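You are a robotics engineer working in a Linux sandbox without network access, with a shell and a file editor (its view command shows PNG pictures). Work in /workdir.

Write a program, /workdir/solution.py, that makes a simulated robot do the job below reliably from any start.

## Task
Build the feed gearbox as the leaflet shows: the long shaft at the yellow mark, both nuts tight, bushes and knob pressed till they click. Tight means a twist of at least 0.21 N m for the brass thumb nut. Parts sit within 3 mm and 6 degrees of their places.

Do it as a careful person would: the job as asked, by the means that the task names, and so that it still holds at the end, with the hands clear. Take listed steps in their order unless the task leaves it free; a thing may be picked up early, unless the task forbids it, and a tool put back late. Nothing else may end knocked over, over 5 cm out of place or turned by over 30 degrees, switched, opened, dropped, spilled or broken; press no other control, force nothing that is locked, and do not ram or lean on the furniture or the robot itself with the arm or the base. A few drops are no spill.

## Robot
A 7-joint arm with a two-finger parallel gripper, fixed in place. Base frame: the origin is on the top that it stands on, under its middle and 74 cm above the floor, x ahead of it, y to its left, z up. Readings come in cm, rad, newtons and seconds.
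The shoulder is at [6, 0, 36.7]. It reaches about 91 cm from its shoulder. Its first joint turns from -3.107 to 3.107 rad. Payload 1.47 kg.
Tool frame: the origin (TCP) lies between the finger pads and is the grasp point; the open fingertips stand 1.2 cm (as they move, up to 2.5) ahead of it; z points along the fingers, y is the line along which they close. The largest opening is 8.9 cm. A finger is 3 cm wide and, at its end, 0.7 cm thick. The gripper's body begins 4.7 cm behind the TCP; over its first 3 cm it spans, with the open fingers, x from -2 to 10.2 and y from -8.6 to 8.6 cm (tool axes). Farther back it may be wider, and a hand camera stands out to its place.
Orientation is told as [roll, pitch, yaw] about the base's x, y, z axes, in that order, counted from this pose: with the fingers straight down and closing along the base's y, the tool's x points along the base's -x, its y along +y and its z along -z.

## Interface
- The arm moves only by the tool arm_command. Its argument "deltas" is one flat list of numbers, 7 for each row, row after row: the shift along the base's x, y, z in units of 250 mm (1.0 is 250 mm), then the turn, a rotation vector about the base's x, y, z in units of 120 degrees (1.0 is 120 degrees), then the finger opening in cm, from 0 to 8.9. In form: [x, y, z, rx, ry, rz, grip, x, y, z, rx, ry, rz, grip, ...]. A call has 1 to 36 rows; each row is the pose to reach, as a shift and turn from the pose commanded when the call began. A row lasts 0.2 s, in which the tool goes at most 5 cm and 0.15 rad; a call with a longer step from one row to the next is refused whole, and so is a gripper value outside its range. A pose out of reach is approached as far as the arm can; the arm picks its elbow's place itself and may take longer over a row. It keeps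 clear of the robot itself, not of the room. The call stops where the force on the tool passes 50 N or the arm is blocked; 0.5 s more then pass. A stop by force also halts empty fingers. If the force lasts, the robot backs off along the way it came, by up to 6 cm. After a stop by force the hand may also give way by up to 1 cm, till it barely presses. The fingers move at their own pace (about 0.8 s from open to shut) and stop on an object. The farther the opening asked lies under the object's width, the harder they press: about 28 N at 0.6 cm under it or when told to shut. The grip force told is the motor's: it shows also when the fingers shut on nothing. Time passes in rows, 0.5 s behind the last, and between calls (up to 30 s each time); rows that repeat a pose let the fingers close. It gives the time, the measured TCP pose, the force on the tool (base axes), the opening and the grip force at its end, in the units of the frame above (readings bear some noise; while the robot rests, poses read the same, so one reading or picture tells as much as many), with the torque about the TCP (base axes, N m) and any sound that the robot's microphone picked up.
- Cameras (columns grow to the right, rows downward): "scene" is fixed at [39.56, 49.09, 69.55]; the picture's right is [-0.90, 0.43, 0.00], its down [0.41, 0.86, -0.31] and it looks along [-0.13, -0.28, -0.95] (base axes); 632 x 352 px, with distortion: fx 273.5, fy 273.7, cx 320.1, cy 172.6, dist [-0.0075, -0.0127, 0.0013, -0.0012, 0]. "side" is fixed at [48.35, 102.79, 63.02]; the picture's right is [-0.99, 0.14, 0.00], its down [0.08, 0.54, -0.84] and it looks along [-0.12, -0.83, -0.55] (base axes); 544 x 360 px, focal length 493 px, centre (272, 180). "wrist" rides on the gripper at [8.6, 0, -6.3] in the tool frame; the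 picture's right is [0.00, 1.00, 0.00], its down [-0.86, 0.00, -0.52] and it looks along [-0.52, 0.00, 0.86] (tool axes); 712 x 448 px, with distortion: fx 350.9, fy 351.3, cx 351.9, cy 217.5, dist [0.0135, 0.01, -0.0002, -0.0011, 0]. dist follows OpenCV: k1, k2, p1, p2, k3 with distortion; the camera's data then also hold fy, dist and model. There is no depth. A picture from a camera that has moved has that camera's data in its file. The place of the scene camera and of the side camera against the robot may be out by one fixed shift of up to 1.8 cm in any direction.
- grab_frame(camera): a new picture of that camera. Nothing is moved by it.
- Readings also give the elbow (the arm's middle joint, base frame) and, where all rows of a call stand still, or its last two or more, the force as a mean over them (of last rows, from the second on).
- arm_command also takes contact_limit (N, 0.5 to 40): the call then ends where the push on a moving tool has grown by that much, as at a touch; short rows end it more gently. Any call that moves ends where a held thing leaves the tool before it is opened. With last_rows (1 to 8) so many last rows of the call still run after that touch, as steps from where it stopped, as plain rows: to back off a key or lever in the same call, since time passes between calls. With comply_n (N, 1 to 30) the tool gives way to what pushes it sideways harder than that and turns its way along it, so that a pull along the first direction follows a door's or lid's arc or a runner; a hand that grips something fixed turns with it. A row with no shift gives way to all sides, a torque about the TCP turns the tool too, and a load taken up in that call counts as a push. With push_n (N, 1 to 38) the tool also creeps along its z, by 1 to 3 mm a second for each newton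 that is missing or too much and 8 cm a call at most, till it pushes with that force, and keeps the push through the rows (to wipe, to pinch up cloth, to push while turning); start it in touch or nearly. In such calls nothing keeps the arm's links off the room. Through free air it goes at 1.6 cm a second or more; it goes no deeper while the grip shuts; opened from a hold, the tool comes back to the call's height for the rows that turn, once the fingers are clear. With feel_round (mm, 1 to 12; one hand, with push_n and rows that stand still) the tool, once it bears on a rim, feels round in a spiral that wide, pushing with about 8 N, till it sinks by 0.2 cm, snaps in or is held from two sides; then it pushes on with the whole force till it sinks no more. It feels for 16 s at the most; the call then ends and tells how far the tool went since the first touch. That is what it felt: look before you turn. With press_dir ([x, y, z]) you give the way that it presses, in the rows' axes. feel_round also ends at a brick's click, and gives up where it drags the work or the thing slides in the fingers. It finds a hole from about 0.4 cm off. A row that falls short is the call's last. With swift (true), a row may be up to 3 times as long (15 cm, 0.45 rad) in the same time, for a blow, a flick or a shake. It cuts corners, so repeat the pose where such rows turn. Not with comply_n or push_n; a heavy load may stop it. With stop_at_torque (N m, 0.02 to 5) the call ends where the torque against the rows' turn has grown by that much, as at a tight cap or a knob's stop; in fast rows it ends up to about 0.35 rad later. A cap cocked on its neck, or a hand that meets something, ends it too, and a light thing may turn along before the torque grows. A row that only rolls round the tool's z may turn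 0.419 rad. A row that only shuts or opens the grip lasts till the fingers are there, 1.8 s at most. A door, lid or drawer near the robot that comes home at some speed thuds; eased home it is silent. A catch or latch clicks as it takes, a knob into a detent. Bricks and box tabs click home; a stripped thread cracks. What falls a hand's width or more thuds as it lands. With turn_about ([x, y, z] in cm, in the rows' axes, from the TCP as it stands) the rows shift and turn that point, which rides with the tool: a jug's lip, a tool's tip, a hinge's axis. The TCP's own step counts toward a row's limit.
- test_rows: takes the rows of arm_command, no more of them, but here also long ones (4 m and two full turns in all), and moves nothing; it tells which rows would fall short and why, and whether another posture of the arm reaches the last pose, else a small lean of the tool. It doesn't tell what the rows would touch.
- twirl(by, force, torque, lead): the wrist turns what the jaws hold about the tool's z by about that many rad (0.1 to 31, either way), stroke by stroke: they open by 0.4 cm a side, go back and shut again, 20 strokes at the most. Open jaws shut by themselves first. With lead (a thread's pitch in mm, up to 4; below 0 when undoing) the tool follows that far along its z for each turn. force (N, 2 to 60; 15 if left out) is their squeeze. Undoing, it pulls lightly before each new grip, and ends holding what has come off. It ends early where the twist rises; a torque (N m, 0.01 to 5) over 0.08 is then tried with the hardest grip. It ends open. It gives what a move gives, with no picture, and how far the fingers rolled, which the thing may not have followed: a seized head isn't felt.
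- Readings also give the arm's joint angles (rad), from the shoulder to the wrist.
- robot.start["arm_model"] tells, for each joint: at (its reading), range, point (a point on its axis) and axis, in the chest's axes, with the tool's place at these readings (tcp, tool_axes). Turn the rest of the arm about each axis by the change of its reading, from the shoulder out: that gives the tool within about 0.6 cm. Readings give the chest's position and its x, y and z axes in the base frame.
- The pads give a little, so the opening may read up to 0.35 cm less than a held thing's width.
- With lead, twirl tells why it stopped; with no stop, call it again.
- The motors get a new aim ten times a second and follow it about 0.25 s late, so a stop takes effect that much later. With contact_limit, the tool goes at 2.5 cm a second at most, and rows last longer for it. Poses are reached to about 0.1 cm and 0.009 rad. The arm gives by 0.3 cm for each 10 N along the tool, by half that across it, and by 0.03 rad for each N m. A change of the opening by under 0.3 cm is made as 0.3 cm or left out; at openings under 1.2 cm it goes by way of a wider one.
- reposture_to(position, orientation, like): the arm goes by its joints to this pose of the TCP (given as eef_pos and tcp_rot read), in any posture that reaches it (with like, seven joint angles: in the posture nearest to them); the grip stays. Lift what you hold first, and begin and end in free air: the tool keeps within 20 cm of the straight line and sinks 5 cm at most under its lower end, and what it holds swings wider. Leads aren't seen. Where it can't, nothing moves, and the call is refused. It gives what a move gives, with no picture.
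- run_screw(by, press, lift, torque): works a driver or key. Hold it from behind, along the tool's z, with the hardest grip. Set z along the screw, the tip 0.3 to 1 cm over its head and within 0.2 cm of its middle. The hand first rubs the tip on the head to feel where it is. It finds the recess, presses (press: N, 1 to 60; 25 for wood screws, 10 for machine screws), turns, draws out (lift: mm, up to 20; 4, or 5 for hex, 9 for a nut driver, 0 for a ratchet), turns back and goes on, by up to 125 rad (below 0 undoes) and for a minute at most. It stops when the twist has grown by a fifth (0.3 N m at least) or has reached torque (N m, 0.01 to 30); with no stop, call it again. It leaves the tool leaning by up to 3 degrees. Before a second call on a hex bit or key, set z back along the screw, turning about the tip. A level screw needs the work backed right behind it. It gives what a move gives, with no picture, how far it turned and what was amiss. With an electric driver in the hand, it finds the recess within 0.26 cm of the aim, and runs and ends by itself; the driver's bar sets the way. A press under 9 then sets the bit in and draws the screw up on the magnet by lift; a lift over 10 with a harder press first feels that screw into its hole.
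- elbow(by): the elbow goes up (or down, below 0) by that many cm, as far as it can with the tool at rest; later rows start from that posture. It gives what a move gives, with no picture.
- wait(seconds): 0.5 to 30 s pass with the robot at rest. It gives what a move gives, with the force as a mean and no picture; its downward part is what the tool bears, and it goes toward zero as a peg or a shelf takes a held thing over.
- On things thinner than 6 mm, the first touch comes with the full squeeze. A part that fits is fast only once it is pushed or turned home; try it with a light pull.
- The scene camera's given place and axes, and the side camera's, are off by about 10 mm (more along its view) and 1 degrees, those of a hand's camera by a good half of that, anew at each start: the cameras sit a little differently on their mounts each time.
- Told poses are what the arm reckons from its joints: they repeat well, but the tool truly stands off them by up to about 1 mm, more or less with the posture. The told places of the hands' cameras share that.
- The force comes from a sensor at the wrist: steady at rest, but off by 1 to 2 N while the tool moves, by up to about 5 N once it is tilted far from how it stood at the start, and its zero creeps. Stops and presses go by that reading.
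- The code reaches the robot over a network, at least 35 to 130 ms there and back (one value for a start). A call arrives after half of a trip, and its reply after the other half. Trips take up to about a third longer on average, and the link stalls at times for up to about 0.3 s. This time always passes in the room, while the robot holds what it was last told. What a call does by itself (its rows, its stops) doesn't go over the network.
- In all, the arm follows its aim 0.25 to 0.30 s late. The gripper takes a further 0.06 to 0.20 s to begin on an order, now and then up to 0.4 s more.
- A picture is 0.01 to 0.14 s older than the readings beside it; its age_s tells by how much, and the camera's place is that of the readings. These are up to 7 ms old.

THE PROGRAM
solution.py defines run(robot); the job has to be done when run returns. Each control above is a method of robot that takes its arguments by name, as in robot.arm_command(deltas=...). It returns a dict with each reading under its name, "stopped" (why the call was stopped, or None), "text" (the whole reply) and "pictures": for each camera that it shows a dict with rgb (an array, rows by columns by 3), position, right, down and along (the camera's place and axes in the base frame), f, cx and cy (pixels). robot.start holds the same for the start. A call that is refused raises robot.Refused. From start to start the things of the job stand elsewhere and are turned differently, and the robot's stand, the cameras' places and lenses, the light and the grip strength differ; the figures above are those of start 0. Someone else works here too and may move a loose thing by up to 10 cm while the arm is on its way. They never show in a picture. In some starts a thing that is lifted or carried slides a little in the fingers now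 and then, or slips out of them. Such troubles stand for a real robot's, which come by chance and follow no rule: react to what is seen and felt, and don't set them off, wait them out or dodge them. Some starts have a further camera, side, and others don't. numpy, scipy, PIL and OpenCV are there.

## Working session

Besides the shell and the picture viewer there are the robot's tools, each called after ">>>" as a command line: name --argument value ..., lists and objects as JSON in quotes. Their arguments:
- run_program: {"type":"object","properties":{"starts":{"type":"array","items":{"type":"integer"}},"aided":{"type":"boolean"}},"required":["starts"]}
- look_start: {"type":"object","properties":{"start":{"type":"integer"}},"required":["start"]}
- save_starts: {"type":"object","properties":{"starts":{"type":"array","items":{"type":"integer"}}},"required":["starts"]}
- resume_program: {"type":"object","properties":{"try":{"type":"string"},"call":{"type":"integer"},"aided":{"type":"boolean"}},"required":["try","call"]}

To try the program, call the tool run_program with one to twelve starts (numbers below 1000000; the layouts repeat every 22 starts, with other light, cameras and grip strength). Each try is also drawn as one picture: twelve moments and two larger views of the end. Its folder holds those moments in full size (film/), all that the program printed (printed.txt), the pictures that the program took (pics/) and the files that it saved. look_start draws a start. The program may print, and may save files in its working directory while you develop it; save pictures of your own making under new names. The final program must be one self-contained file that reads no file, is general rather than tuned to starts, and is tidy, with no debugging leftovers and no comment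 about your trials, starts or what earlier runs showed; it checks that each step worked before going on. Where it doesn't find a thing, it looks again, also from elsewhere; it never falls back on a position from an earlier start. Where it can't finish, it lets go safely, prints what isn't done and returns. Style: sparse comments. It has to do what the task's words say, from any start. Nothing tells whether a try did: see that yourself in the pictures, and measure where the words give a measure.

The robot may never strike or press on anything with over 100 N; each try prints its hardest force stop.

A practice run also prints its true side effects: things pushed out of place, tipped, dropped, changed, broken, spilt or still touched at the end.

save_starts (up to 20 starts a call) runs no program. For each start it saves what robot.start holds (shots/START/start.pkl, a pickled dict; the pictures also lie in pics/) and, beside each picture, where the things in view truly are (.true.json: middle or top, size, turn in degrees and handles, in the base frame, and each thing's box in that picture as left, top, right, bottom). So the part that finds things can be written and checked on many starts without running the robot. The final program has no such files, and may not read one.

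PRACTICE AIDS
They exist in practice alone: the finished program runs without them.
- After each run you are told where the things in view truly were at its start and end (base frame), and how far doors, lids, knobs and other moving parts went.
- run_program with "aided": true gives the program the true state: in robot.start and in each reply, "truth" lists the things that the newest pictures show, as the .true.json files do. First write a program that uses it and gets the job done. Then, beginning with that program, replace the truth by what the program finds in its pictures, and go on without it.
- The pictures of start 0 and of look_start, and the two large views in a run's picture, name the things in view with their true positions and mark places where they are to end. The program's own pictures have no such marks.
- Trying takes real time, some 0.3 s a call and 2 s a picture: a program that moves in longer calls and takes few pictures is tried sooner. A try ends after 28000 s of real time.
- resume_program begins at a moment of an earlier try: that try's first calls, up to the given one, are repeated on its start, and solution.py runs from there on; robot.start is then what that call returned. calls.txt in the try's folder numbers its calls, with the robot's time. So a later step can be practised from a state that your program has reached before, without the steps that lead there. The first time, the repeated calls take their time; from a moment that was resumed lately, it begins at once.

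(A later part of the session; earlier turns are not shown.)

```bash
cd /workdir; cat src/f_hand.py; cat src/e_arm.py
```

```text
# For each kind: its width between the pads, and how far above its bottom the fingertips reach.
GRIPS = {BUSH: (2.4, 1.6), WASHER: (2.4, -0.15), SPACER: (2.0, 0.35), NUT: (2.8, 0.42), KNOB: (3.0, 1.2),
         SMALL_GEAR: (3.37, 0.4), LARGE_GEAR: (5.4, 0.4), SHORT_SHAFT: (1.1, 3.2), LONG_SHAFT: (1.1, 3.2),
         BRIDGE: (3.0, 0.25)}
TILTS = np.array([0, 8, -8, 16, -16, 24, -24, 32, -32, 40]) * DEG
STEEP_TILTS = np.array([-37, 46, 52, 57]) * DEG
DETOURS = ((6, 0), (16, 0), (6, 10), (16, 18), (28, 8))
HOVER, ABOVE_ALL, RELEASE = 12.5, 33.0, 0.7
Grip = namedtuple('Grip', 'width waist depth')
Grasp = namedtuple('Grasp', 'grip tool near hover opening')


def ranked(options):
    """Each option yields its costs one by one while it is checked, and returns a result if it passes."""
    queue = [(0.0, i, option) for i, option in enumerate(options)]
    while queue:
        cost, i, option = heapq.heappop(queue)
        try:
            heapq.heappush(queue, (cost + next(option), i, option))
        except StopIteration as end:
            if end.value:
                yield cost, end.value


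def cheapest(options):
    return next(ranked(options), (math.inf, None))


def headings(part):
    """The headings at which the pads meet flats, two teeth, or just the round side."""
    kind, yaw, axis = part.kind, part.pose.yaw, part.pose.R[:, 2]
    if kind.bar:
        return math.atan2(*part.pose.R[1::-1, 0]) + np.arange(2) * PI
    if kind.teeth and part.pose.lean < 0.35:
        return yaw + (np.arange(kind.teeth) + 0.5) * 2 * PI / kind.teeth
    if kind in SHAFTS and part.standing:
        return yaw + (np.arange(6) + 0.5) * PI / 3
    turns = np.arange(36) * PI / 18
    return math.atan2(axis[1], axis[0]) * (not part.standing) + turns[abs(np.sin(turns)) * norm(axis[:2]) < 0.2]


def grips(part):
    """Where the pads can bear: on the widest ring and, once a part has fallen over, on any long one."""
    def waist(low, high):
        return np.array([(x, 0, z) for x in (range(-9, 10) if kind.bar else [0]) for z in np.linspace(low, high, 11)])

    kind, (width, reach) = part.kind, GRIPS[part.kind]
    widest = waist(0, kind.height) if kind.bar else waist(*kind.widest[1:])
    yield Grip(width, widest, widest[:, 2].mean() - reach)
    for radius, low, high in () if part.standing or kind.teeth else sorted(kind.rings)[:-1]:
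        if high - low > 1.1:
            yield Grip(2 * radius, waist(low, high), 0.45)


def grasp_pose(part, grip, heading, tilt, offset, deeper):
    axes, thin = tool_axes(heading, tilt), part.kind in (WASHER, *SHAFTS)
    anchor = part.pose(grip.waist.mean(0)) - UP * (grip.depth + deeper)
    tool = Pose(anchor - axes @ [offset - np.clip(tilt / (30 * DEG), -0.8, 0.8), 0, fingertip(grip.width)], axes)
    lowest = min(tool(x, 0, fingertip(grip.width - 0.3))[2] for x in (-1.5, 1.5))
    return tool.moved(UP * max(0, (0.08 if thin else 0.2) - lowest))


def held_as(part, grip, tool):
    """The part's pose in the tool's axes, once the pads have centred it and squared it up."""
    hold, waist = tool.inverse() @ part.pose, grip.waist.mean(0)
    axis = hold.R[:, 2] * [1, 0, 1] / norm(hold.R[::2, 2])
    if part.kind.teeth or (part.kind in SHAFTS and part.standing):
        R = turned_to(hold.R, axis)
    else:
        R = np.c_[np.cross([0, 1, 0], axis), [0, 1, 0], axis]
    return Pose(hold(waist) * [1, 0, 1] - R @ waist, R)


def bite(kind, grip, hold):
    """How far inside the pads' edges the part is held; nothing if they would meet a wider ring first."""
    x, _, z = hold(grip.waist).T
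    wider = [shape for shape in kind.solids(hold) if shape[2] > grip.width / 2 + 0.06]
    if any(distance(hand_points(grip.width), shape).min() < 0.12 for shape in wider):
        return 0
    return np.minimum(1.5 - abs(x), fingertip(grip.width) - z).max()


def sunk(tool, opening):
    """How much higher the hand would have to be to keep off the bench."""
    points = hand_points(opening)
    return (np.minimum(0.04 + 0.15 * (fingertip(opening) - points[:, 2]), 0.8) - tool(points)[:, 2]).max()


def lowered(kind, hold, span, tilt):
    """The pose of a held part as near to the mat as the hand at this tilt can take it."""
    pose = Pose(np.zeros(3), tool_axes(0, tilt) @ hold.R)
    pose = pose.moved(-pose(kind.middle) * [1, 1, 0] - UP * kind.bottom(pose))
    return pose.moved(UP * max(0, sunk(pose @ hold.inverse(), span + RELEASE) + 0.01))


def resting(kind, hold, span):
    """The ways to put a held part on the mat, each with its cost: standing, else lying, else upside down."""
    rests = ([(90, 30, 20), (0, 6, 30)] if kind in SHAFTS else [(0, 0, 0)] if kind.bar else
             [(0, 12, 0), (90, 18, 20), (180, 12, 40)] if kind is BUSH else [(0, 18, 0), (90, 12, 20), (180, 12, 40)])
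    swivel = math.atan2(-hold.R[0, 2], -hold.R[2, 2])
    for lean, (rest, slack, cost) in product(range(-180, 180, 6), rests):
        tilt = wrap(lean * DEG - swivel)
        off = abs((min(abs(lean), 180 - abs(lean)) if kind.reversible else abs(lean)) - rest)
        if off <= slack and STEEP_TILTS[0] <= tilt <= STEEP_TILTS[-1]:
            pose = lowered(kind, hold, span, tilt)
            if (fall := kind.bottom(pose)) < (1.0 if rest == 90 else 0.3):
                yield cost + 0.2 * off + 3 * max(0, abs(tilt) - 0.4) + 8 * fall, pose


def wrist_turn(tool):
    return abs(wrap(azimuth(tool.p) - tool.yaw - PI))


class Hand:
    """Plans and makes the arm's moves about the bench."""

    def __init__(self, arm, bench):
        self.arm, self.bench = arm, bench
        self.held, self.hold, self.span, self.missed = None, None, 0.0, []
        self.aside, self.sightings = 0.0, 0

    def posture(self, tool):
        q = self.arm.kinematics.solve(tool)
        if q is not None:
            joints = self.arm.kinematics.forward(q)[1]
            wrist = min(self.bench.room_at(joints[4:5])[0], joints[4, 2] - 2,
                        *(distance(joints[4], shape) for shape in STAND))
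            if wrist > 6 and distance(joints[2:4], POLE).min() > 6:
                return q
        return None

    def can_follow(self, *tools):
        """Whether the arm gets along these poses in straight lines without swinging its elbow."""
        halfway = [Pose((a.p + b.p) / 2, a.R) for a, b in zip(tools, tools[1:])]
        return all(q is not None and abs(q[4]) < 0.8 for q in map(self.posture, [*tools, *halfway]))

    def clear_between(self, q0, q1):
        gauge, points = self.bench.gauge(self.held), hand_points(round(self.arm.width, 1))[::3]
        if self.held:
            points = np.vstack([points] + [corners(shape, 0) for shape in Part(self.held.kind, self.hold).solids()])
        shares = np.linspace(0, 1, 6 + int(8 * abs(q1 - q0).max()))
        tools = [self.arm.kinematics.forward(q0 + (q1 - q0) * share)[0] for share in shares]
        lowest = min(tools[0].p[2], tools[-1].p[2]) - 4.5
        return all((tool.p[2] > lowest or lowest > ABOVE_ALL) and gauge(tool(points)) > min(1.5, 0.3 + 8 * min(share, 1 - share))
                   for tool, share in zip(tools[1:-1], shares[1:-1]))

    def route(self, goal):
        """The stops of a clear way by the joints, each with its posture, or None."""
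        def detours(pose):
            inward = -yawed(azimuth(pose.p))[:, 0]
            plumb = Pose(pose.p + 10 * UP + np.clip(norm((pose.p - SHOULDER)[:2]) - 45, -10, 20) * inward, tool_axes(pose.yaw))
            return [pose.moved(up * UP + back * inward) for up, back in DETOURS] + [plumb]

        poses = [self.arm.aim, goal] + detours(self.arm.aim) + detours(goal)
        posture = lru_cache(None)(lambda i: self.posture(poses[i]) if i else np.array(self.arm.state['joint angles']))
        clear = lru_cache(None)(lambda i, j: self.clear_between(posture(i), posture(j)))

        def option(*stops):
            yield sum(10 + norm(poses[i].p - poses[j].p) for i, j in zip((0, *stops), stops))
            if all(posture(i) is not None for i in stops) and all(map(clear, (0, *stops), stops)):
                return [(poses[i], posture(i)) for i in stops]

        first, last = np.arange(2, len(poses)).reshape(2, -1)
        ways = [()] + [(i,) for i in (*first, *last)] + list(product(first, last))
        return cheapest(option(*way, 1) for way in ways)[1]

    def try_travel(self, tool):
        stops = self.route(tool)
        try:
            for stop in stops or ():
                self.arm.jump(*stop)
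        except self.arm.robot.Refused:
            return False
        return bool(stops)

    def travel(self, tool):
        if not self.try_travel(tool):
            raise Trouble('there is no clear way for the arm')

    def look_at(self, target, away, heading=None, pitch=88):
        """A view of the target, from as nearly above as the arm can manage."""
        usual = azimuth(target) + PI if heading is None else heading
        gauge, points = self.bench.gauge(), hand_points(round(self.arm.width, 1))
        options = product((0, -12, 12, -24, 24, -36), (0, 30, -30, 60, -60, 90, -90, 130, -130), away + np.array([0, 6, 14]))
        for lean, turn, far in sorted(options, key=lambda o: abs(o[0]) + 0.15 * abs(o[1]) + 2.5 * o[2]):
            axes = tool_axes(usual + turn * DEG, (pitch + lean - 59) * DEG)
            tool = Pose(target - axes @ (CAMERA_IN_TOOL + far * np.array([-0.52, 0, 0.86])), axes)
            if gauge(tool(points)) > 1.5 and self.posture(tool) is not None and self.try_travel(tool):
                return self.arm.look()
        raise Trouble('there is no place to look from')

    def placings(self, part, hold, span, targets):
        """Those of the targets, each a cost and a pose of the part, that the hand can serve; the cheapest first."""
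        gauge = self.bench.gauge(part)

        def option(cost, target):
            tool = target @ hold.inverse()
            yield cost + 0.3 * wrist_turn(tool)
            gap = min(gauge(tool(hand_points(opening))) for opening in (span, span + RELEASE))
            if gap > 0.12 and sunk(tool, span + RELEASE) <= 0:
                yield 4 * max(0, 0.6 - gap)
                if self.can_follow(tool, tool.moved(UP * (HOVER - target.p[2]))):
                    return target

        return ranked(option(*target) for target in targets)

    def placing(self, part, hold, span, targets):
        return next(self.placings(part, hold, span, targets), (math.inf, None))

    def plan_grasp(self, part, later):
        """The cheapest grasp and its cost; `later` gives the cost of what follows from a way of holding the part."""
        kind, gauge, costs = part.kind, self.bench.gauge(part), {}
        levels = part.pose(kind.hull)[:, 2]

        def option(grip, heading, tilt, offset, deeper):
            yield (4 * abs(tilt) + abs(offset) * (0.5 if kind.bar else 2) + 3 * abs(deeper)
                   + 20 * (grip.width < 1))
            tool, width = grasp_pose(part, grip, heading, tilt, offset, deeper), grip.width
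            skew = abs(tool.R[:, 1] @ part.pose.R[:, 2])
            if skew > 0.5 or norm(tool(0, 0, -24.7) - SHOULDER) > 71:
                return None
            yield 0.2 * wrist_turn(tool) + 10 * skew + 3 * sum(
                norm(rotvec(tool.R @ old.R.T)) < 0.3 and norm(tool.p - old.p) < 1.5 for old in self.missed)
            hold = held_as(part, grip, tool)
            key = tuple(np.r_[width, hold.p, hold.R[0]].round(2))
            if key not in costs:
                depth = bite(kind, grip, hold)
                sound = depth > 0.22 and sunk(tool, width) <= 0
                costs[key] = 12 * max(0, 0.55 - depth) + later(hold, width) if sound else math.inf
            if costs[key] == math.inf:
                return None
            yield costs[key]
            gaps = {extra: min(gauge(tool(hand_points(width + extra))), 0.7) for extra in (1.1, 0.6)}
            extra = max(gaps, key=lambda extra: gaps[extra] + 0.5 * extra)
            gap = min(gaps[extra], gauge(tool(hand_points(width))))
            if gap < 0.08:
                return None
            yield 5 * max(0, 0.7 - gap) + 2 * (1.1 - extra)
            low = levels.max() - tool(0, 0, fingertip(width))[2] + 1.2
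            back, rest = tool.R[:, 2] / tool.R[2, 2], max(HOVER - levels.min() - low, 0.8)
            for first, second in [(UP, UP), (UP, back)] + [(back, back)] * bool(levels.min() < 0.3):
                path = [tool.moved(first * low + second * rest * share) for share in (0, 0.5, 1)]
                clear = all(gauge(pose(hand_points(width + extra))) > 0.15 for pose in path)
                if clear and self.can_follow(tool, path[0], path[-1]):
                    return Grasp(grip, tool, path[0], path[-1], width + extra)

        offsets = np.arange(-3, 4) * 1.5 if kind.bar else np.arange(-2, 3) * 0.4 if part.standing else np.arange(-4, 5) * 0.4
        tilts = TILTS if part.standing else np.r_[TILTS, STEEP_TILTS]
        depths = (0, 0.4, -0.28) if part.stray else (0,)
        return cheapest(option(*choice) for choice in product(grips(part), headings(part), tilts, offsets, depths))

    def shove(self, part):
        """Pushes a part that the fingers can't get round to where it has more room."""
        arm, gauge, points = self.arm, self.bench.gauge(part), hand_points(0)
        hull, middle = part.pose(part.kind.hull), part.pose(part.kind.middle)
        body = hull[hull[:, 2] > hull[:, 2].min() + 0.2]

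        def option(bearing, length, turn, aside, level):
            way, across = yawed(bearing).T[:2]
            yield 0.3 * length + abs(aside) + level + 6 * (2 - gauge(body + way * length)) + 3 * sum(
                norm(old.p - middle) < 3 and old.R[:, 0] @ way > 0.8 for old in self.missed)
            if min(gauge(body + way * far) for far in np.arange(0.5, length)) < min(gauge(body), 0) - 0.1:
                return None
            tip = middle + way * (((hull - middle) @ way).min() - 2) + across * aside
            start = Pose(tip, tool_axes(bearing + turn)).at_height(hull[:, 2].min() + level + fingertip(0))
            end = start.moved(way * (length + 0.5))
            path = [start.moved(way * far) for far in np.arange(0, length + 1)] + [start.moved(UP * z) for z in (2, 5, 9)]
            clear = level < np.ptp(hull[:, 2]) - 0.2 and all(gauge(tool(points)) > 0.12 for tool in path)
            if clear and self.bench.lookup(self.bench.top, end.p[None])[0] > 5 and self.can_follow(path[-1], start, end):
                return path[-1], start, end, Pose(middle, yawed(bearing))

        along = math.atan2(*part.pose.R[1::-1, 2])
        plan = cheapest(option(*choice) for choice in product(
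            along + np.arange(24) * PI / 12, (2.5, 5, 9), np.arange(4) * PI / 2, (0, 0.6, -0.6, 1.2, -1.2), (0.15, 0.5, 1.1)))[1]
        if not plan:
            raise Trouble(f'the {part.kind.name} lies where the fingers cannot get at it')
        hover, start, end, tried = plan
        note('shove', self.bench.housing.local(start.p).round(1), self.bench.housing.local(end.p).round(1))
        self.missed.append(tried)
        arm.grip(0)
        self.travel(hover)
        if arm.move(start, 0.5, contact_limit=4):
            arm.move(end, 0.5, contact_limit=6)
        part.pose = part.pose.moved(arm.aim.p * [1, 1, 0] - start.p * [1, 1, 0])
        self.rise()

    def straddle(self, part, grasp):
        """Brings the open fingers round a part. Returns the grasp, corrected by a close look."""
        arm, planned = self.arm, part.pose
        note('grasp', part.kind.name, grasp.tool.p, grasp.tool.yaw / DEG, math.asin(grasp.tool.R[2, 0]) / DEG, grasp.opening, bite(part.kind, grasp.grip, held_as(part, grasp.grip, grasp.tool)), grasp.grip.width)
        self.missed.append(grasp.tool)
        self.travel(grasp.hover)
        arm.grip(grasp.opening)
        if not arm.move(grasp.near, contact_limit=6):
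            raise Trouble(f'something is in the way of the {part.kind.name}')
        self.bench.locate(part, arm.look(), 0.32)
        tag('near', part)
        tool, near, hover = (part.pose @ planned.inverse() @ pose for pose in (grasp.tool, grasp.near, grasp.hover))
        arm.move(near)
        for _ in range(2):
            arm.move(tool, 0.4, contact_limit=4)
            if norm(arm.aim.p - tool.p) < 0.25:
                return grasp._replace(tool=tool, near=near, hover=hover)
        raise Trouble(f'the fingers met something beside the {part.kind.name}')

    def pick(self, part, grasp):
        arm, grasp, width = self.arm, self.straddle(part, grasp), grasp.grip.width
        arm.grip(width - 0.8)
        if not -0.35 < arm.width - width < 0.3:
            raise Trouble(f'the fingers missed the {part.kind.name}')
        self.held, self.span = part, width
        self.hold = held_as(part, grasp.grip, arm.tool).moved([0, self.aside, 0])
        if not arm.move(grasp.near, 0.5, contact_limit=14):
            self.held = None
            raise Trouble(f'the {part.kind.name} is stuck')
        self.missed.pop()
        arm.move(grasp.hover)
        self.check_held()

    def holding(self):
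        return self.held and self.arm.width > max(self.span - 0.55, 0.3)

    def check_held(self):
        if not self.holding():
            raise Trouble(f'the {self.held.kind.name} slipped out of the fingers')

    def has_swivelled(self):
        """Looks how the part sits in the fingers by now. The pads centre it, so a sideways offset is the camera's."""
        view, before = self.arm.look(), self.hold
        self.check_held()
        tag('held', Part(self.held.kind, view.tool @ self.hold))
        hold = fit_held(self.held.kind, before, view)
        seen = fit(self.held.kind, view.tool @ hold, [view], [slide(view.tool.R[:, 1], 0.16, 0.04)])[0]
        self.sightings += 1
        shift = (view.tool.local(seen.p) - hold.p)[1] / self.sightings
        self.hold, self.aside = hold.moved([0, shift, 0]), self.aside + shift
        note('aside', self.aside)
        return not np.allclose(hold.R, before.R)

    def put(self, pose, step=0.2, limit=6):
        """Takes the held part to a pose, or as far as it goes. Returns the pose, shifted to where it got."""
        self.arm.move(pose @ self.hold.inverse(), step, contact_limit=limit)
        self.check_held()
        return Pose(self.arm.tool(self.hold.p), pose.R)

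    def sink(self, pose, z, step=0.2):
        """Lowers the held part, giving way to what guides it, till it stays caught or rests at about z."""
        last, pose = math.inf, self.put(pose.at_height(z - 0.3), step, 3)
        while z + 0.1 < pose.p[2] < last - 0.1:
            last, pose = pose.p[2], self.put(pose.at_height(z - 0.3), step)
        note('sink', z, pose.p[2], self.bench.housing.local(pose.p)[:2])
        return pose

    def seat(self, pose, z, nudges, slack=0.5):
        """Lowers the part to z. Where it catches, it is lifted and tried with the nudges for that height."""
        caught = None
        while (pose := self.sink(pose, z, 0.1 if caught else 0.2)).p[2] > z + slack:
            if not caught or pose.p[2] < caught.p[2] - 0.3:
                caught, ways = pose, iter(nudges(pose.p[2]))
            nudge = next(ways, None)
            if not nudge:
                return None
            self.put(pose.moved(0.2 * UP))
            pose = nudge(caught).at_height(pose.p[2] + 0.2)
            self.put(pose)
        return pose

    def hover_over(self, targets):
        """Carries the held part over the first of some poses that can be reached, if any."""
        for _, target in targets:
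            if self.try_travel(target.at_height(HOVER) @ self.hold.inverse()):
                return target
        return None

    def let_go(self):
        self.arm.grip(self.arm.width + RELEASE)
        self.held = None
        self.rise()

    def rise(self, height=HOVER + 2.5):
        arm = self.arm
        arm.move(arm.aim.moved(UP * 1.5), 0.75)
        tops = [arm.aim.moved(way * max(height - arm.aim.p[2], 0)) for way in (UP, arm.aim.R[:, 2] / arm.aim.R[2, 2])]
        arm.move(next((top for top in tops if self.can_follow(arm.aim, top)), arm.aim))

    def press(self, top, heading):
        """Presses on a point with the closed fingertips till something clicks."""
        arm = self.arm
        tool = Pose(top + UP * fingertip(0), tool_axes(heading))
        arm.grip(0)
        self.travel(tool.moved(UP * max(HOVER - top[2], 3)))
        arm.move(tool.moved(UP * 1.2), contact_limit=8)
        arm.move(tool.moved(UP * -0.3), 0.15, contact_limit=3)
        note('touch', arm.tool.p[2] - tool.p[2])
        for force in (15, 25, 32, 38):
            if not arm.clicked:
                arm.stay(5, push_n=force)
        note('pressed', arm.tool.p[2] - tool.p[2], arm.clicked)
        self.rise()


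def skin(low, high, step):
    """Points on the faces of a box."""
    axes = [np.linspace(a, b, max(2, math.ceil((b - a) / step) + 1)) for a, b in zip(low, high)]
    grid = np.stack(np.meshgrid(*axes), -1).reshape(-1, 3)
    return grid[((grid == low) | (grid == high)).any(1)]


@lru_cache(None)
def hand_points(opening):
    """The outside of the fingers, the gripper, the camera and the wrist, in the tool's axes."""
    finger = skin((-1, 0, 0), (1, 1, 1), 0.34)[:, :2]
    finger = np.unique(finger[(abs(finger[:, 0]) == 1) | (finger[:, 1] % 1 == 0)], axis=0)
    parts = [skin((-3.9, -5.7, -15.5), (3.9, 5.7, -8), 1.5), skin((-2, -5.7, -8), (2, 5.7, -4.7), 0.9),
             skin((-6, -2, -13), (-3.5, 2, -8), 1.3), skin((3, -2.2, -10.5), (11.5, 2.2, -6), 1.1)]
    parts += [circle(16) * 4.4 - z * UP for z in range(16, 27, 2)]
    for depth in (0, 0.3, 0.6, 1, 1.5, 2, 2.6, 3.2, 3.8, 4.4, 5, 5.7, 6.5, 7.5, 8.5, 10):
        thickness = np.interp(depth, [0, 1, 3.5, 5, 6.5], [0.7, 1.3, 2.0, 3.3, 4.4])
        layer = np.c_[1.5 * finger[:, 0], opening / 2 + thickness * finger[:, 1], np.full(len(finger), -depth)]
        parts += [layer * [1, side, 1] + fingertip(opening) * UP for side in (-1, 1)]
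    return np.vstack(parts)


class Kinematics:
    def __init__(self, start):
        model, chest = start['arm_model'], np.array(start['chest position'], float)
        self.at, self.limits = np.array(model['at']), np.array(model['range'])
        self.points, self.axes = np.array(model['point']) + chest, np.array(model['axis'], float)
        self.axes /= norm(self.axes)[:, None]
        self.tool = Pose(np.array(model['tcp']) + chest, np.array(model['tool_axes'], float).T)

    def forward(self, q):
        link, points, axes = ORIGIN, [], []
        for point, axis, turn in zip(self.points, self.axes, rot(self.axes * (q - self.at)[:, None])):
            points.append(link(point))
            axes.append(link.R @ axis)
            link = link @ Pose(point - turn @ point, turn)
        return link @ self.tool, np.array(points), np.array(axes)

    def solve(self, pose):
        """The joint angles with the elbow upright, or None near a limit or with the arm stretched or leaning back."""
        wrist = pose(0, 0, -24.7)
        if norm(wrist - SHOULDER) > 73:
            return None
        q = np.array([azimuth(wrist), 0.4, 0, 2.0, 0, 0.8, wrap(azimuth(wrist) - pose.yaw - PI)])
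        stiff = np.array([0, 0, 9e-4, 0, 1e-6, 0, 0])
        for _ in range(40):
            tool, points, axes = self.forward(q)
            error = np.r_[(pose.p - tool.p) / 20, rotvec(pose.R @ tool.R.T)]
            jacobian = np.r_[np.cross(axes, tool.p - points).T / 20, axes.T]
            step = np.linalg.solve(jacobian.T @ jacobian + np.diag(stiff + 1e-4), jacobian.T @ error - stiff * q)
            q = q + step * min(1, 0.4 / (abs(step).max() + 1e-9))
            if abs(step).max() < 2e-3:
                break
        q[6] = wrap(q[6])
        spare = np.minimum(q - self.limits[:, 0], self.limits[:, 1] - q)
        easy = (spare > [0.1, 0.1, 2.5, 0.08, 1, 0.1, 0.3]).all() and q[1] > -0.7 and q[3] > 0.75
        return q if easy and norm(error) < 0.005 else None


class Arm:
    def __init__(self, robot):
        self.robot, self.state = robot, robot.start
        self.kinematics = Kinematics(robot.start)
        self.aim, self.opening, self.mount, self.clicked = self.tool, 8.9, np.zeros(6), False

    @property
    def tool(self):
        turn = Rotation.from_euler('xyz', self.state['tcp_rot']).as_matrix()
        return Pose(np.array(self.state['eef_pos'], float), turn @ TOOL_DOWN)

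    @property
    def width(self):
        return max(self.state['gripper_width'], 0)

    def call(self, control, aim=None, **arguments):
        """Runs a control. Tells whether it ran to its end."""
        self.state = getattr(self.robot, control)(**arguments)
        self.clicked |= any(line.startswith('heard') and ('snap' in line or 'click' in line)
                            for line in self.state['text'].splitlines())
        through = not self.state['stopped'] and 'out of reach' not in self.state['text']
        self.aim = aim if aim and through else self.tool
        return through

    def rows(self, poses, **options):
        deltas = [np.r_[(pose.p - self.aim.p) / 25, rotvec(pose.R @ self.aim.R.T) / (120 * DEG), self.opening]
                  for pose in poses]
        aim = None if 'push_n' in options else poses[-1]
        return self.call('arm_command', aim, deltas=np.ravel(deltas).tolist(), **options)

    def move(self, pose, step=2.5, **options):
        start, turn = self.aim, rotvec(pose.R @ self.aim.R.T)
        count = max(1, math.ceil(norm(pose.p - start.p) / step), math.ceil(norm(turn) / 0.1))
        poses = [Pose(start.p + (pose.p - start.p) * share, rot(turn * share) @ start.R)
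                 for share in np.linspace(0, 1, count + 1)[1:]] + [pose]
        return all(self.rows(poses[i:i + 36], **options) for i in range(0, len(poses), 36))

    def stay(self, count=2, **options):
        return self.rows([self.aim] * count, **options)

    def grip(self, opening):
        self.opening = float(np.clip(opening, 0, 8.9))
        self.stay(3)

    def jump(self, pose, q):
        angles = Rotation.from_matrix(pose.R @ TOOL_DOWN).as_euler('xyz')
        if not self.call('reposture_to', pose, position=pose.p.tolist(), orientation=angles.tolist(), like=q.tolist()):
            raise Trouble('the arm was stopped on its way')

    def look(self):
        for _ in range(4):
            before = self.tool
            self.stay()
            if norm(self.tool(CAMERA_IN_TOOL) - before(CAMERA_IN_TOOL)) < 0.15:
                break
        return View(self.robot.grab_frame(camera='wrist')['pictures']['wrist'], self.tool, self.width, self.mount)
```

```bash
cd /workdir; cat src/a_base.py src/b_view.py; ls dev; cat dev/ed.py; cat dev/tail.py
```

```text
"""Builds the feed gearbox. Lengths are in cm, angles in rad, forces in N."""
import heapq
import math
from collections import Counter, namedtuple
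from contextlib import suppress
from copy import copy
from dataclasses import dataclass
from functools import cached_property, lru_cache, partial
from itertools import combinations, product

import cv2
import numpy as np
from scipy import fft, ndimage
from scipy.optimize import least_squares, minimize
from scipy.spatial.distance import cdist
from scipy.spatial.transform import Rotation


class Trouble(Exception):
    """A step went wrong in a way that a fresh look and another try may mend."""


PI = math.pi
DEG = PI / 180
UP = np.array([0.0, 0.0, 1.0])
TOOL_DOWN = np.diag([-1.0, 1.0, -1.0])
CAMERA_IN_TOOL = np.array([8.6, 0.0, -6.3])
SHOULDER = np.array([6.0, 0.0, 36.7])

# The housing's own axes: x along the bores towards the yellow mark, z up from the bench.
PLATE_Z, PLATE_X, PLATE_Y = 2.6, 10.0, 3.2
BORE_RADIUS = 0.965
A, B, C = 4.0, 0.0, -4.0
STUDS = (8.5, -8.5)


def rot(vector):
    return Rotation.from_rotvec(vector).as_matrix()


def rotvec(matrix):
    return Rotation.from_matrix(matrix).as_rotvec()


def yawed(angle):
    c, s = math.cos(angle), math.sin(angle)
    return np.array([[c, -s, 0], [s, c, 0], [0, 0, 1.0]])


def tool_axes(heading, tilt=0.0):
    """The camera lies behind the heading; a positive tilt points the fingers to its side."""
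    c, s = math.cos(tilt), math.sin(tilt)
    return yawed(heading) @ np.array([[c, 0, s], [0, 1, 0], [-s, 0, c]]) @ TOOL_DOWN


def turned_to(R, axis):
    """The axes R, turned the shortest way till their z lies along an axis."""
    return Rotation.align_vectors([axis], [R[:, 2]])[0].as_matrix() @ R


def wrap(angle, period=2 * PI):
    return (angle + period / 2) % period - period / 2


def azimuth(p):
    return math.atan2(p[1] - SHOULDER[1], p[0] - SHOULDER[0])


def norm(v):
    return np.linalg.norm(v, axis=-1)


def circle(count):
    a = np.arange(count) * 2 * PI / count
    return np.c_[np.cos(a), np.sin(a), 0 * a]


class Pose(namedtuple('Pose', 'p R')):
    def __call__(self, *local):
        return np.asarray(local[0] if len(local) == 1 else local, float) @ self.R.T + self.p

    def __matmul__(self, other):
        return Pose(self(other.p), self.R @ other.R)

    def local(self, points):
        return (np.asarray(points, float) - self.p) @ self.R

    def inverse(self):
        return Pose(-self.p @ self.R, self.R.T)

    def moved(self, shift):
        return Pose(self.p + shift, self.R)

    def at_height(self, z):
        return Pose(np.r_[self.p[:2], z], self.R)

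    @property
    def lean(self):
        return math.acos(min(1, abs(self.R[2, 2])))

    @property
    def yaw(self):
        return math.atan2(-self.R[0, 1], self.R[1, 1])


def upright(x, y, z=0.0, yaw=0.0):
    return Pose(np.array([x, y, z], float), yawed(yaw))


# Colours as (red - green, green - blue) over the brightest channel. DARK is grey that is darker than the mat.
MAT, GREY, BRASS, WOOD, COPPER, RUST, RED, BLUE, DARK = range(9)
CHROMA = {MAT: [(-0.18, 0.18), (-0.11, 0.14)], GREY: [(0.055, 0.09), (-0.02, 0.0)],
          BRASS: [(0.145, 0.37), (0.02, 0.45), (0.03, 0.3)], WOOD: [(0.19, 0.26)],
          COPPER: [(0.3, 0.3), (0.3, 0.44)], RUST: [(0.47, 0.155), (0.32, 0.09)],
          RED: [(0.72, 0.05), (0.56, 0.03)], BLUE: [(-0.35, -0.38), (-0.08, -0.17)]}


def fingertip(opening):
    """How far the fingertips stand ahead of the TCP."""
    return math.sqrt(5.5 ** 2 - (opening / 2 - 0.9035) ** 2) - 2.954


class View:
    """A picture of the hand camera; `mount` corrects the camera's told place and axes."""

    def __init__(self, picture, tool, opening, mount):
        self.image, self.wanted = np.array(picture['rgb'], np.uint8), np.uint8(1)
        self.height, self.width = self.image.shape[:2]
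        u, _, vt = np.linalg.svd(np.array([picture[k] for k in ('right', 'down', 'along')], float).T)
        self.told = Pose(np.array(picture['position'], float), u @ vt)
        self.focal = np.array([picture['f'], picture.get('fy', picture['f'])])
        self.centre = np.array([picture['cx'], picture['cy']])
        self.dist = np.array(picture.get('dist', [0.0] * 5), float)
        self.tool, self.opening = tool, opening
        self.correct(mount)

    @property
    def rgb(self):
        return np.float32(self.image)

    def correct(self, mount):
        self.camera = self.told @ Pose(mount[:3], rot(mount[3:6]))

    def project(self, points):
        q = self.camera.local(points)
        depth = np.maximum(q[..., 2], 1e-3)
        x, y = np.clip(q[..., 0] / depth, -1.6, 1.6), np.clip(q[..., 1] / depth, -1.6, 1.6)
        k1, k2, p1, p2, k3 = self.dist
        r = x * x + y * y
        gain = 1 + r * (k1 + r * (k2 + r * k3))
        return np.stack([x * gain + 2 * p1 * x * y + p2 * (r + 2 * x * x),
                         y * gain + p1 * (r + 2 * y * y) + 2 * p2 * x * y], -1) * self.focal + self.centre

    def rays(self, pixels):
        matrix = np.array([[self.focal[0], 0, self.centre[0]], [0, self.focal[1], self.centre[1]], [0, 0, 1]])
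        xy = cv2.undistortPoints(np.array(pixels, float).reshape(-1, 1, 2), matrix, self.dist)[:, 0]
        return np.c_[xy, np.ones(len(xy))] @ self.camera.R.T

    def on_level(self, pixels, z):
        rays = self.rays(pixels)
        return self.camera.p + rays * ((z - self.camera.p[2]) / np.minimum(rays[:, 2], -1e-3))[:, None]

    def sample(self, image, pixels):
        flat = pixels.reshape(-1, 2).astype(np.float32)
        flat = np.pad(flat, ((0, -len(flat) % 256), (0, 0))).reshape(-1, 256, 2)
        values = cv2.remap(image, flat, None, cv2.INTER_LINEAR)
        return values.reshape(-1, *image.shape[2:])[:pixels[..., 0].size].reshape(pixels.shape[:-1] + image.shape[2:])

    def inside(self, pixels, margin=3):
        return ((pixels > margin) & (pixels < [self.width - 1 - margin, self.height - 1 - margin])).all(-1)

    def sees(self, points):
        """Which points are in the picture and not behind a finger."""
        eye, target = self.tool.local(self.camera.p), self.tool.local(points)
        free = self.inside(self.project(points))
        for x in (1.7, 0, -1.7):
            share = (x - eye[0]) / np.minimum(target[..., 0] - eye[0], -1e-3)
            side = abs(eye[1] + share * (target[..., 1] - eye[1])) - self.opening / 2
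            depth = fingertip(self.opening) - eye[2] - share * (target[..., 2] - eye[2])
            thickness = np.interp(depth, [0, 1, 4, 6], [1.1, 1.6, 2.4, 6])
            free &= ~((share < 1) & (depth > -0.2) & (side > -0.15) & (side < thickness))
        return free

    def sees_edge_on(self, pose):
        eye = pose.local(self.camera.p)
        return abs(eye[2]) < 0.5 * norm(eye)

    def chroma(self, blur):
        rgb = cv2.GaussianBlur(self.rgb, (0, 0), blur)
        top = rgb.max(2) + 10
        return (rgb[..., 0] - rgb[..., 1]) / top, (rgb[..., 1] - rgb[..., 2]) / top, top

    @cached_property
    def classes(self):
        """Each pixel's share in each colour class, from 0 to 255; none where the fingers are."""
        a, b, top = self.chroma(0.6)
        far = np.dstack([np.min([np.hypot(a - u, b - v) for u, v in CHROMA[c]], 0) for c in sorted(CHROMA)])
        shares = np.exp((far.min(2, keepdims=True) - far) / 0.03)
        shares /= shares.sum(2, keepdims=True)
        glare = (top > 250) & (b > 0.12)
        shares[glare] = [0.5 * (c in (BRASS, COPPER)) for c in sorted(CHROMA)]
        light = np.clip((top / cv2.dilate(top, np.ones((9, 9))) - 0.45) / 0.25, 0, 1)[..., None]
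        metal = shares[..., [BRASS, WOOD, COPPER]]
        shares[..., [BRASS, WOOD, COPPER]] = metal * light
        grey = shares[..., GREY] + (metal * (1 - light)).sum(2)
        mat = (top * shares[..., MAT]).sum() / (shares[..., MAT].sum() + 1) + 1
        shares[..., GREY] = grey * np.clip((top / mat - 0.85) / 0.3, 0, 1)
        shares = np.dstack([shares, grey - shares[..., GREY]])
        pixels = np.mgrid[2:self.width:4, 2:self.height:4].T
        free = self.sees((self.camera.p + 50 * self.rays(pixels)).reshape(*pixels.shape[:2], 3))
        return np.uint8(255 * shares * cv2.resize(np.float32(free), (self.width, self.height))[..., None] + 0.5)

    @property
    @lru_cache(4)
    def colours(self):
        return self.classes * self.wanted / np.float32(255)

    def share_of(self, colour):
        other, weight = {BRASS: (COPPER, 0.5), COPPER: (BRASS, 0.5), GREY: (DARK, 1)}.get(colour, (colour, 0))
        return self.colours[..., colour] + weight * self.colours[..., other]

    @property
    @lru_cache(4)
    def slopes(self):
        level = cv2.GaussianBlur(np.sqrt(self.rgb + 10), (0, 0), 0.8)
        return [cv2.Sobel(level, cv2.CV_32F, *order, scale=1 / 8) * self.wanted for order in ((1, 0), (0, 1))]

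    def silhouette(self, shapes, margin):
        mask = np.zeros((self.height, self.width), np.uint8)
        for shape in shapes:
            cv2.fillConvexPoly(mask, cv2.convexHull(np.int32(self.project(corners(shape, margin)))), 1)
        return mask

    def without(self, shapes):
        view = copy(self)
        view.wanted = 1 - self.silhouette(shapes, 0.1)[..., None]
        return view

    def changes(self, before):
        """Which pixels show something new, compared with an earlier view from the same place, and which can tell."""
        pixels = np.mgrid[:self.width, :self.height].T
        pixels = before.project(self.on_level(pixels, 1.0)).reshape(pixels.shape)
        now, then = np.dstack(self.chroma(1)[:2]), before.sample(np.dstack(before.chroma(1)[:2]), pixels)
        excess = norm(now - np.clip(now, cv2.erode(then, None), cv2.dilate(then, None)))
        seen = before.sample(before.colours.sum(2), pixels) * self.colours.sum(2) > 0.99
        return np.clip(excess / 0.04 - 0.5, 0, 1), np.float32(seen)

    def normals(self, points, tangents, outward):
        pixels = self.project(points)
        along = self.project(points + 0.01 * tangents) - pixels
        across = np.c_[along[:, 1], -along[:, 0]] / np.maximum(norm(along), 1e-9)[:, None]
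        side = ((self.project(points + 0.01 * outward) - pixels) * across).sum(1)
        return pixels, across * np.where(side < 0, -1, 1)[:, None]


def peak(profiles, steps):
    """Where each row peaks, between its samples."""
    k = profiles[:, 1:-1].argmax(1) + 1
    a, b, c = (profiles[np.arange(len(k)), k + i] for i in (-1, 0, 1))
    shift = np.clip(0.5 * (a - c) / np.minimum(a - 2 * b + c, -1e-6), -1, 1)
    return steps[k] + (steps[1] - steps[0]) * shift, b


def blobs(mask, least):
    count, labels, stats, _ = cv2.connectedComponentsWithStats(mask.astype(np.uint8))
    return [np.argwhere(labels == i)[:, ::-1].astype(float) for i in range(1, count) if stats[i, 4] >= least]


def oblong(points):
    """The middle, the direction of the long side and both sides of the smallest enclosing rectangle."""
    middle, (a, b), angle = cv2.minAreaRect(points[:, :2].astype(np.float32))
    return np.array(middle, float), angle * DEG + (PI / 2 if b > a else 0), max(a, b), min(a, b)


def find_housing(view):
    r, g, b = cv2.GaussianBlur(view.rgb, (0, 0), 0.8).transpose(2, 0, 1)
    red = (r > 1.14 * g + 4) & (r > b + 10) & (g - b < 0.6 * (r - g))
    yellow = (g > 1.25 * b + 10) & (r > g) & (g > 0.65 * r)
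    for blob in blobs(ndimage.binary_opening(red), 600):
        middle, yaw, length, width = oblong(view.on_level(blob, PLATE_Z))
        if abs(length / (2 * PLATE_X) - 1) > 0.12 or abs(width / (2 * PLATE_Y) - 1) > 0.15:
            continue
        patch = np.stack(np.meshgrid(np.linspace(5.2, 7.2, 21), np.linspace(-2.8, 2.8, 57), PLATE_Z), -1)
        poses = [upright(*middle, 0, yaw + turn) for turn in (0, PI)]
        marks = [view.sample(yellow.astype(np.float32), view.project(pose(patch))).sum() for pose in poses]
        if max(marks) > 15 + 2 * min(marks):
            return poses[int(np.argmax(marks))]
    return None


def plate_edges():
    points, outward = [], []
    for x in (A, B, C):
        points.append(circle(24) * BORE_RADIUS + [x, 0, PLATE_Z])
        outward.append(-circle(24))
    for side in (-1, 1):
        points += [[(x, side * PLATE_Y, PLATE_Z) for x in np.linspace(-8.8, 8.8, 30)],
                   [(side * PLATE_X, y, PLATE_Z) for y in np.linspace(-2.1, 2.1, 12)]]
        outward += [[(0, side, 0)] * 30, [(side, 0, 0)] * 12]
    return np.vstack(points), np.vstack(outward)


def measure_plate(view, housing, reach):
    """Finds the red-to-blue edges near where they should be."""
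    points, outward = plate_edges()
    outward = outward @ housing.R.T
    pixels, across = view.normals(housing(points), np.cross(UP, outward), outward)
    steps = np.arange(-reach - 1.5, reach + 1.51, 0.25)
    profiles = view.sample(view.rgb @ np.float32([1, 0, -1]), pixels[:, None] + across[:, None] * steps[:, None])
    shift, strength = peak(-ndimage.gaussian_filter1d(profiles, 3, axis=1, order=1), steps)
    good = (profiles[:, 0] > 15) & (profiles.min(1) < -8) & (abs(shift) < reach) & view.inside(pixels, 6)
    return points[good], (pixels + across * shift[:, None])[good], across[good]


def calibrate(views, guesses):
    """Fits the camera's mount and the housing's pose to the plate's edges in several views."""
    x = np.r_[np.zeros(6), np.mean([g.p[:2] for g in guesses], 0), guesses[0].yaw]
    for reach in (6, 4, 2.5, 2):
        edges = [measure_plate(view, guess, reach) for view, guess in zip(views, guesses)]

        def misfit(x):
            housing, out = upright(x[6], x[7], 0, x[8]), [x[:3] / 3, x[3:6] / 0.05]
            for view, (points, pixels, across) in zip(views, edges):
                view.correct(x)
                out.append(((view.project(housing(points)) - pixels) * across).sum(1))
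            return np.concatenate(out)

        x = least_squares(misfit, x, x_scale='jac').x if reach == 6 else x
        x = least_squares(misfit, x, loss='soft_l1', f_scale=0.3, x_scale='jac').x
        guesses = [upright(x[6], x[7], 0, x[8])] * len(views)
    return x[:6], guesses[0], float(np.median(abs(misfit(x))))


base0.py
bench1.pkl
bench13.pkl
bench14.pkl
bench15.pkl
bench16.pkl
bench18.pkl
bench19.pkl
bench2.pkl
bench4.pkl
bench6.pkl
bench7.pkl
bench8.pkl
build.sh
c1.py
c10.py
c11.py
c12.py
c13.py
c2.py
c3.py
c4.py
c5.py
c6.py
c7.py
c8.py
c9.py
cal.pkl
cand.pkl
cases.pkl
cases.py
dbg.py
dry.py
dry1.pkl
dry13.pkl
dry14.pkl
dry15.pkl
dry16.pkl
dry18.pkl
dry19.pkl
dry2.pkl
dry2.py
dry4.pkl
dry6.pkl
dry7.pkl
dry8.pkl
ed.py
found.pkl
geo0.py
h1.pkl
h1.py
h2.py
h3.py
h4.py
h5.py
h6.py
hook1.py
hook2.py
idc.py
ide.py
idt.py
idv.py
isat.py
lg.sh
lib.py
mem.py
mont.py
n1.py
n2.py
n3.py
n4.py
n5.py
n6.py
p1.py
p2.py
p3.py
p4.py
p5.py
p6.py
prof.py
r1.py
r2.py
rel.py
s1.py
s2.py
shots.py
show.py
st.sh
stock.py
straysa.pkl
straysb.pkl
sum.sh
t1.py
t2.py
t3.py
t4.py
t5.py
t6.py
t7.py
tail.py
x0.npy
x1.npy
def sub(f,a,b,n=1):
    s=open(f).read(); assert s.count(a)==n,(f,a,s.count(a)); open(f,'w').write(s.replace(a,b))
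def between(f,a,b,new):
    s=open(f).read(); i=s.index(a); j=s.index(b,i) if b else len(s); open(f,'w').write(s[:i]+new+s[j:])
a,b,c,d,e,f,g=['/workdir/src/'+n+'.py' for n in 'a_base b_view c_parts d_bench e_arm f_hand g_job'.split()]
import pickle, traceback, time
LOG = open('log.txt', 'w'); META = []; COUNT = [0]
KINDS = {k.name: k for k in list(GRIPS) + [RACK, STRIP]}
def fmt(x):
    if isinstance(x, np.ndarray): return str(np.round(x.astype(float), 3 if abs(x).max() < 2 else 2).tolist())
    if isinstance(x, (float, np.floating)): return f'{x:.2f}'
    return str(x)
def note(*a): LOG.write('   ' + ' '.join(map(fmt, a)) + '\n'); LOG.flush()
def tag(name, part, view=None):
    META[-1].update(tag=name, kind=part.kind.name, pose=(part.pose.p, part.pose.R))
class Proxy:
    def __init__(s, r): s.r = r; s.start = r.start; s.Refused = r.Refused; s.last = ''
    def __getattr__(s, n):
        def call(**k):
            try: o = getattr(s.r, n)(**k)
            except s.r.Refused as e: LOG.write(f'REFUSED {n} {e} {[np.round(x, 2).tolist() for x in k.values()] if n[0] == "r" else 0}\n'); raise
            COUNT[0] += 1
            if n == 'grab_frame':
                a = JOB.arm
                META.append(dict(pic={x: y for x, y in o['pictures']['wrist'].items() if x != 'rgb'}, png=cv2.imencode('.png', o['pictures']['wrist']['rgb'])[1], tool=(a.tool.p, a.tool.R), w=a.width, mount=a.mount, tag='', call=COUNT[0], truth=o.get('truth')))
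                LOG.write(f'#{COUNT[0]} look {len(META) - 1}\n')
            else:
                extra = [l.replace('the force on the tool changed by as much as was asked', 'TOUCH').split('; the commanded')[0] for l in o['text'].split('\n') if not l.startswith(('clock', 'eef_pos', 'tcp_rot', 'force', 'mean force', 'wrist_torque', 'gripper_width', 'grip_force', 'joint angles', 'elbow', 'chest', 'joints allow', 'hardest press', 'stops so far'))]
                opts = {x: y for x, y in k.items() if x not in ('deltas', 'position', 'orientation', 'like')}
                LOG.write(f"#{COUNT[0]} {n[:4]} {opts or ''} t{o['clock']:.0f} p{o['eef_pos']} yaw{o['tcp_rot'][2] / DEG:.1f} F{o['force']} Tz{o['wrist_torque'][2]} w{o['gripper_width']} q{' '.join(f'{x:.1f}' for x in o['joint angles']) if n == 'reposture_to' or abs(o['joint angles'][2]) > 0.15 else ''} {' | '.join(extra)}\n")
            LOG.flush(); s.last = n
            return o
        return call
class Pk(pickle.Pickler):
    def persistent_id(s, o):
        if isinstance(o, Kind): return ('k', o.name)
        if isinstance(o, Proxy): return ('r', '')
        if isinstance(o, type) and o.__name__ in ('Pose', 'Step', 'Part', 'Job', 'Arm', 'Hand', 'Bench', 'Kinematics', 'Grasp', 'View'): return ('c', o.__name__)
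class Up(pickle.Unpickler):
    def persistent_load(s, i): return KINDS[i[1]] if i[0] == 'k' else s.robot if i[0] == 'r' else globals()[i[1]]
def snapshot(i):
    kept = [(v, v.__dict__.pop('classes')) for v in JOB.first_views if 'classes' in v.__dict__]
    st = JOB.arm.state; JOB.arm.state = {k: v for k, v in st.items() if k != 'pictures'}
    Pk(open(f'state{i}.pkl', 'wb')).dump((JOB, COUNT[0])); JOB.arm.state = st
    for v, x in kept: v.classes = x
    LOG.write(f'==== step {i} {STEPS[i].kind.name if i < len(STEPS) else "end"} after call {COUNT[0]} wall {time.strftime("%H:%M:%S")}\n')
final_run = run
def run(robot):
    global JOB
    robot = Proxy(robot); t0 = time.process_time()
    try:
        if RESUME:
            u = Up(open(f'/workdir/runs/{RESUME}/state{FIRST}.pkl', 'rb')); u.robot = robot; JOB, COUNT[0] = u.load()
        else:
            JOB = Job(robot); JOB.set_up()
        rng = np.random.default_rng(int(abs(JOB.arm.mount[0]) * 1e6))
        chosen = set(rng.choice(19, DROPS, replace=False, p=WEIGHTS / WEIGHTS.sum())) if DROPS else ()
        for i in range(FIRST, LAST):
            snapshot(i); FUMBLE[:] = [rng] if i in chosen else []; JOB.do(STEPS[i])
        snapshot(LAST); print('done')
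    except Exception:
        LOG.write(traceback.format_exc()); print(traceback.format_exc()[-300:])
    try: JOB.withdraw()
    except Exception: LOG.write(traceback.format_exc())
    pickle.dump(META, open('meta.pkl', 'wb'))
    import resource; print('cpu', round(time.process_time() - t0), 'MB', resource.getrusage(0).ru_maxrss // 1024)

WEIGHTS = np.array([2, 2, 2, 4, 2, 2, 1, 1, 1, 1, 1, 1, 2, 2, 2, 3, 2, 2, 4.0]); FUMBLE = []; plain_pick = Hand.pick
def fumbling_pick(hand, part, grasp):
    plain_pick(hand, part, grasp)
    if FUMBLE:
        rng, arm, kind = FUMBLE.pop(), hand.arm, part.kind
        held = arm.aim @ hand.hold; tilt = rng.uniform(0, 5 if kind.bar else 15) * DEG
        R = rot(yawed(rng.uniform(0, 7))[:, 0] * tilt); mid = held(kind.middle); z = rng.uniform(part.pose.p[2] + 3.5, 10)
        goal = Pose(np.r_[mid[:2], z + kind.height / 2] - R @ held.R @ kind.middle, R @ held.R) @ hand.hold.inverse()
        if hand.can_follow(arm.aim, goal) and hand.bench.gauge(part)(goal(hand_points(hand.span + 1))) > 0.5: arm.move(goal)
        note('PRACTICE DROP', kind.name, mid, z, tilt / DEG)
        arm.grip(hand.span + 0.7); arm.grip(hand.span - 0.8); hand.check_held()
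Hand.pick = fumbling_pick
plain_look = Hand.has_swivelled
def fumbling_look(hand):
    if OVER and FUMBLE:
        rng, arm = FUMBLE.pop(), hand.arm
        shift = np.r_[rng.normal(0, 1.5, 2) * (rng.random() < 0.75), 0]; goal = arm.aim.moved(shift)
        if hand.can_follow(arm.aim, goal): arm.move(goal)
        note('PRACTICE DROP over the housing', hand.held.kind.name, shift)
        arm.grip(hand.span + 0.7); arm.grip(hand.span - 0.8); hand.check_held()
    return plain_look(hand)
Hand.has_swivelled = fumbling_look
if OVER: Hand.pick = plain_pick; WEIGHTS = np.ones(19)
Hand.aside, Hand.sightings = 0.0, 0
```

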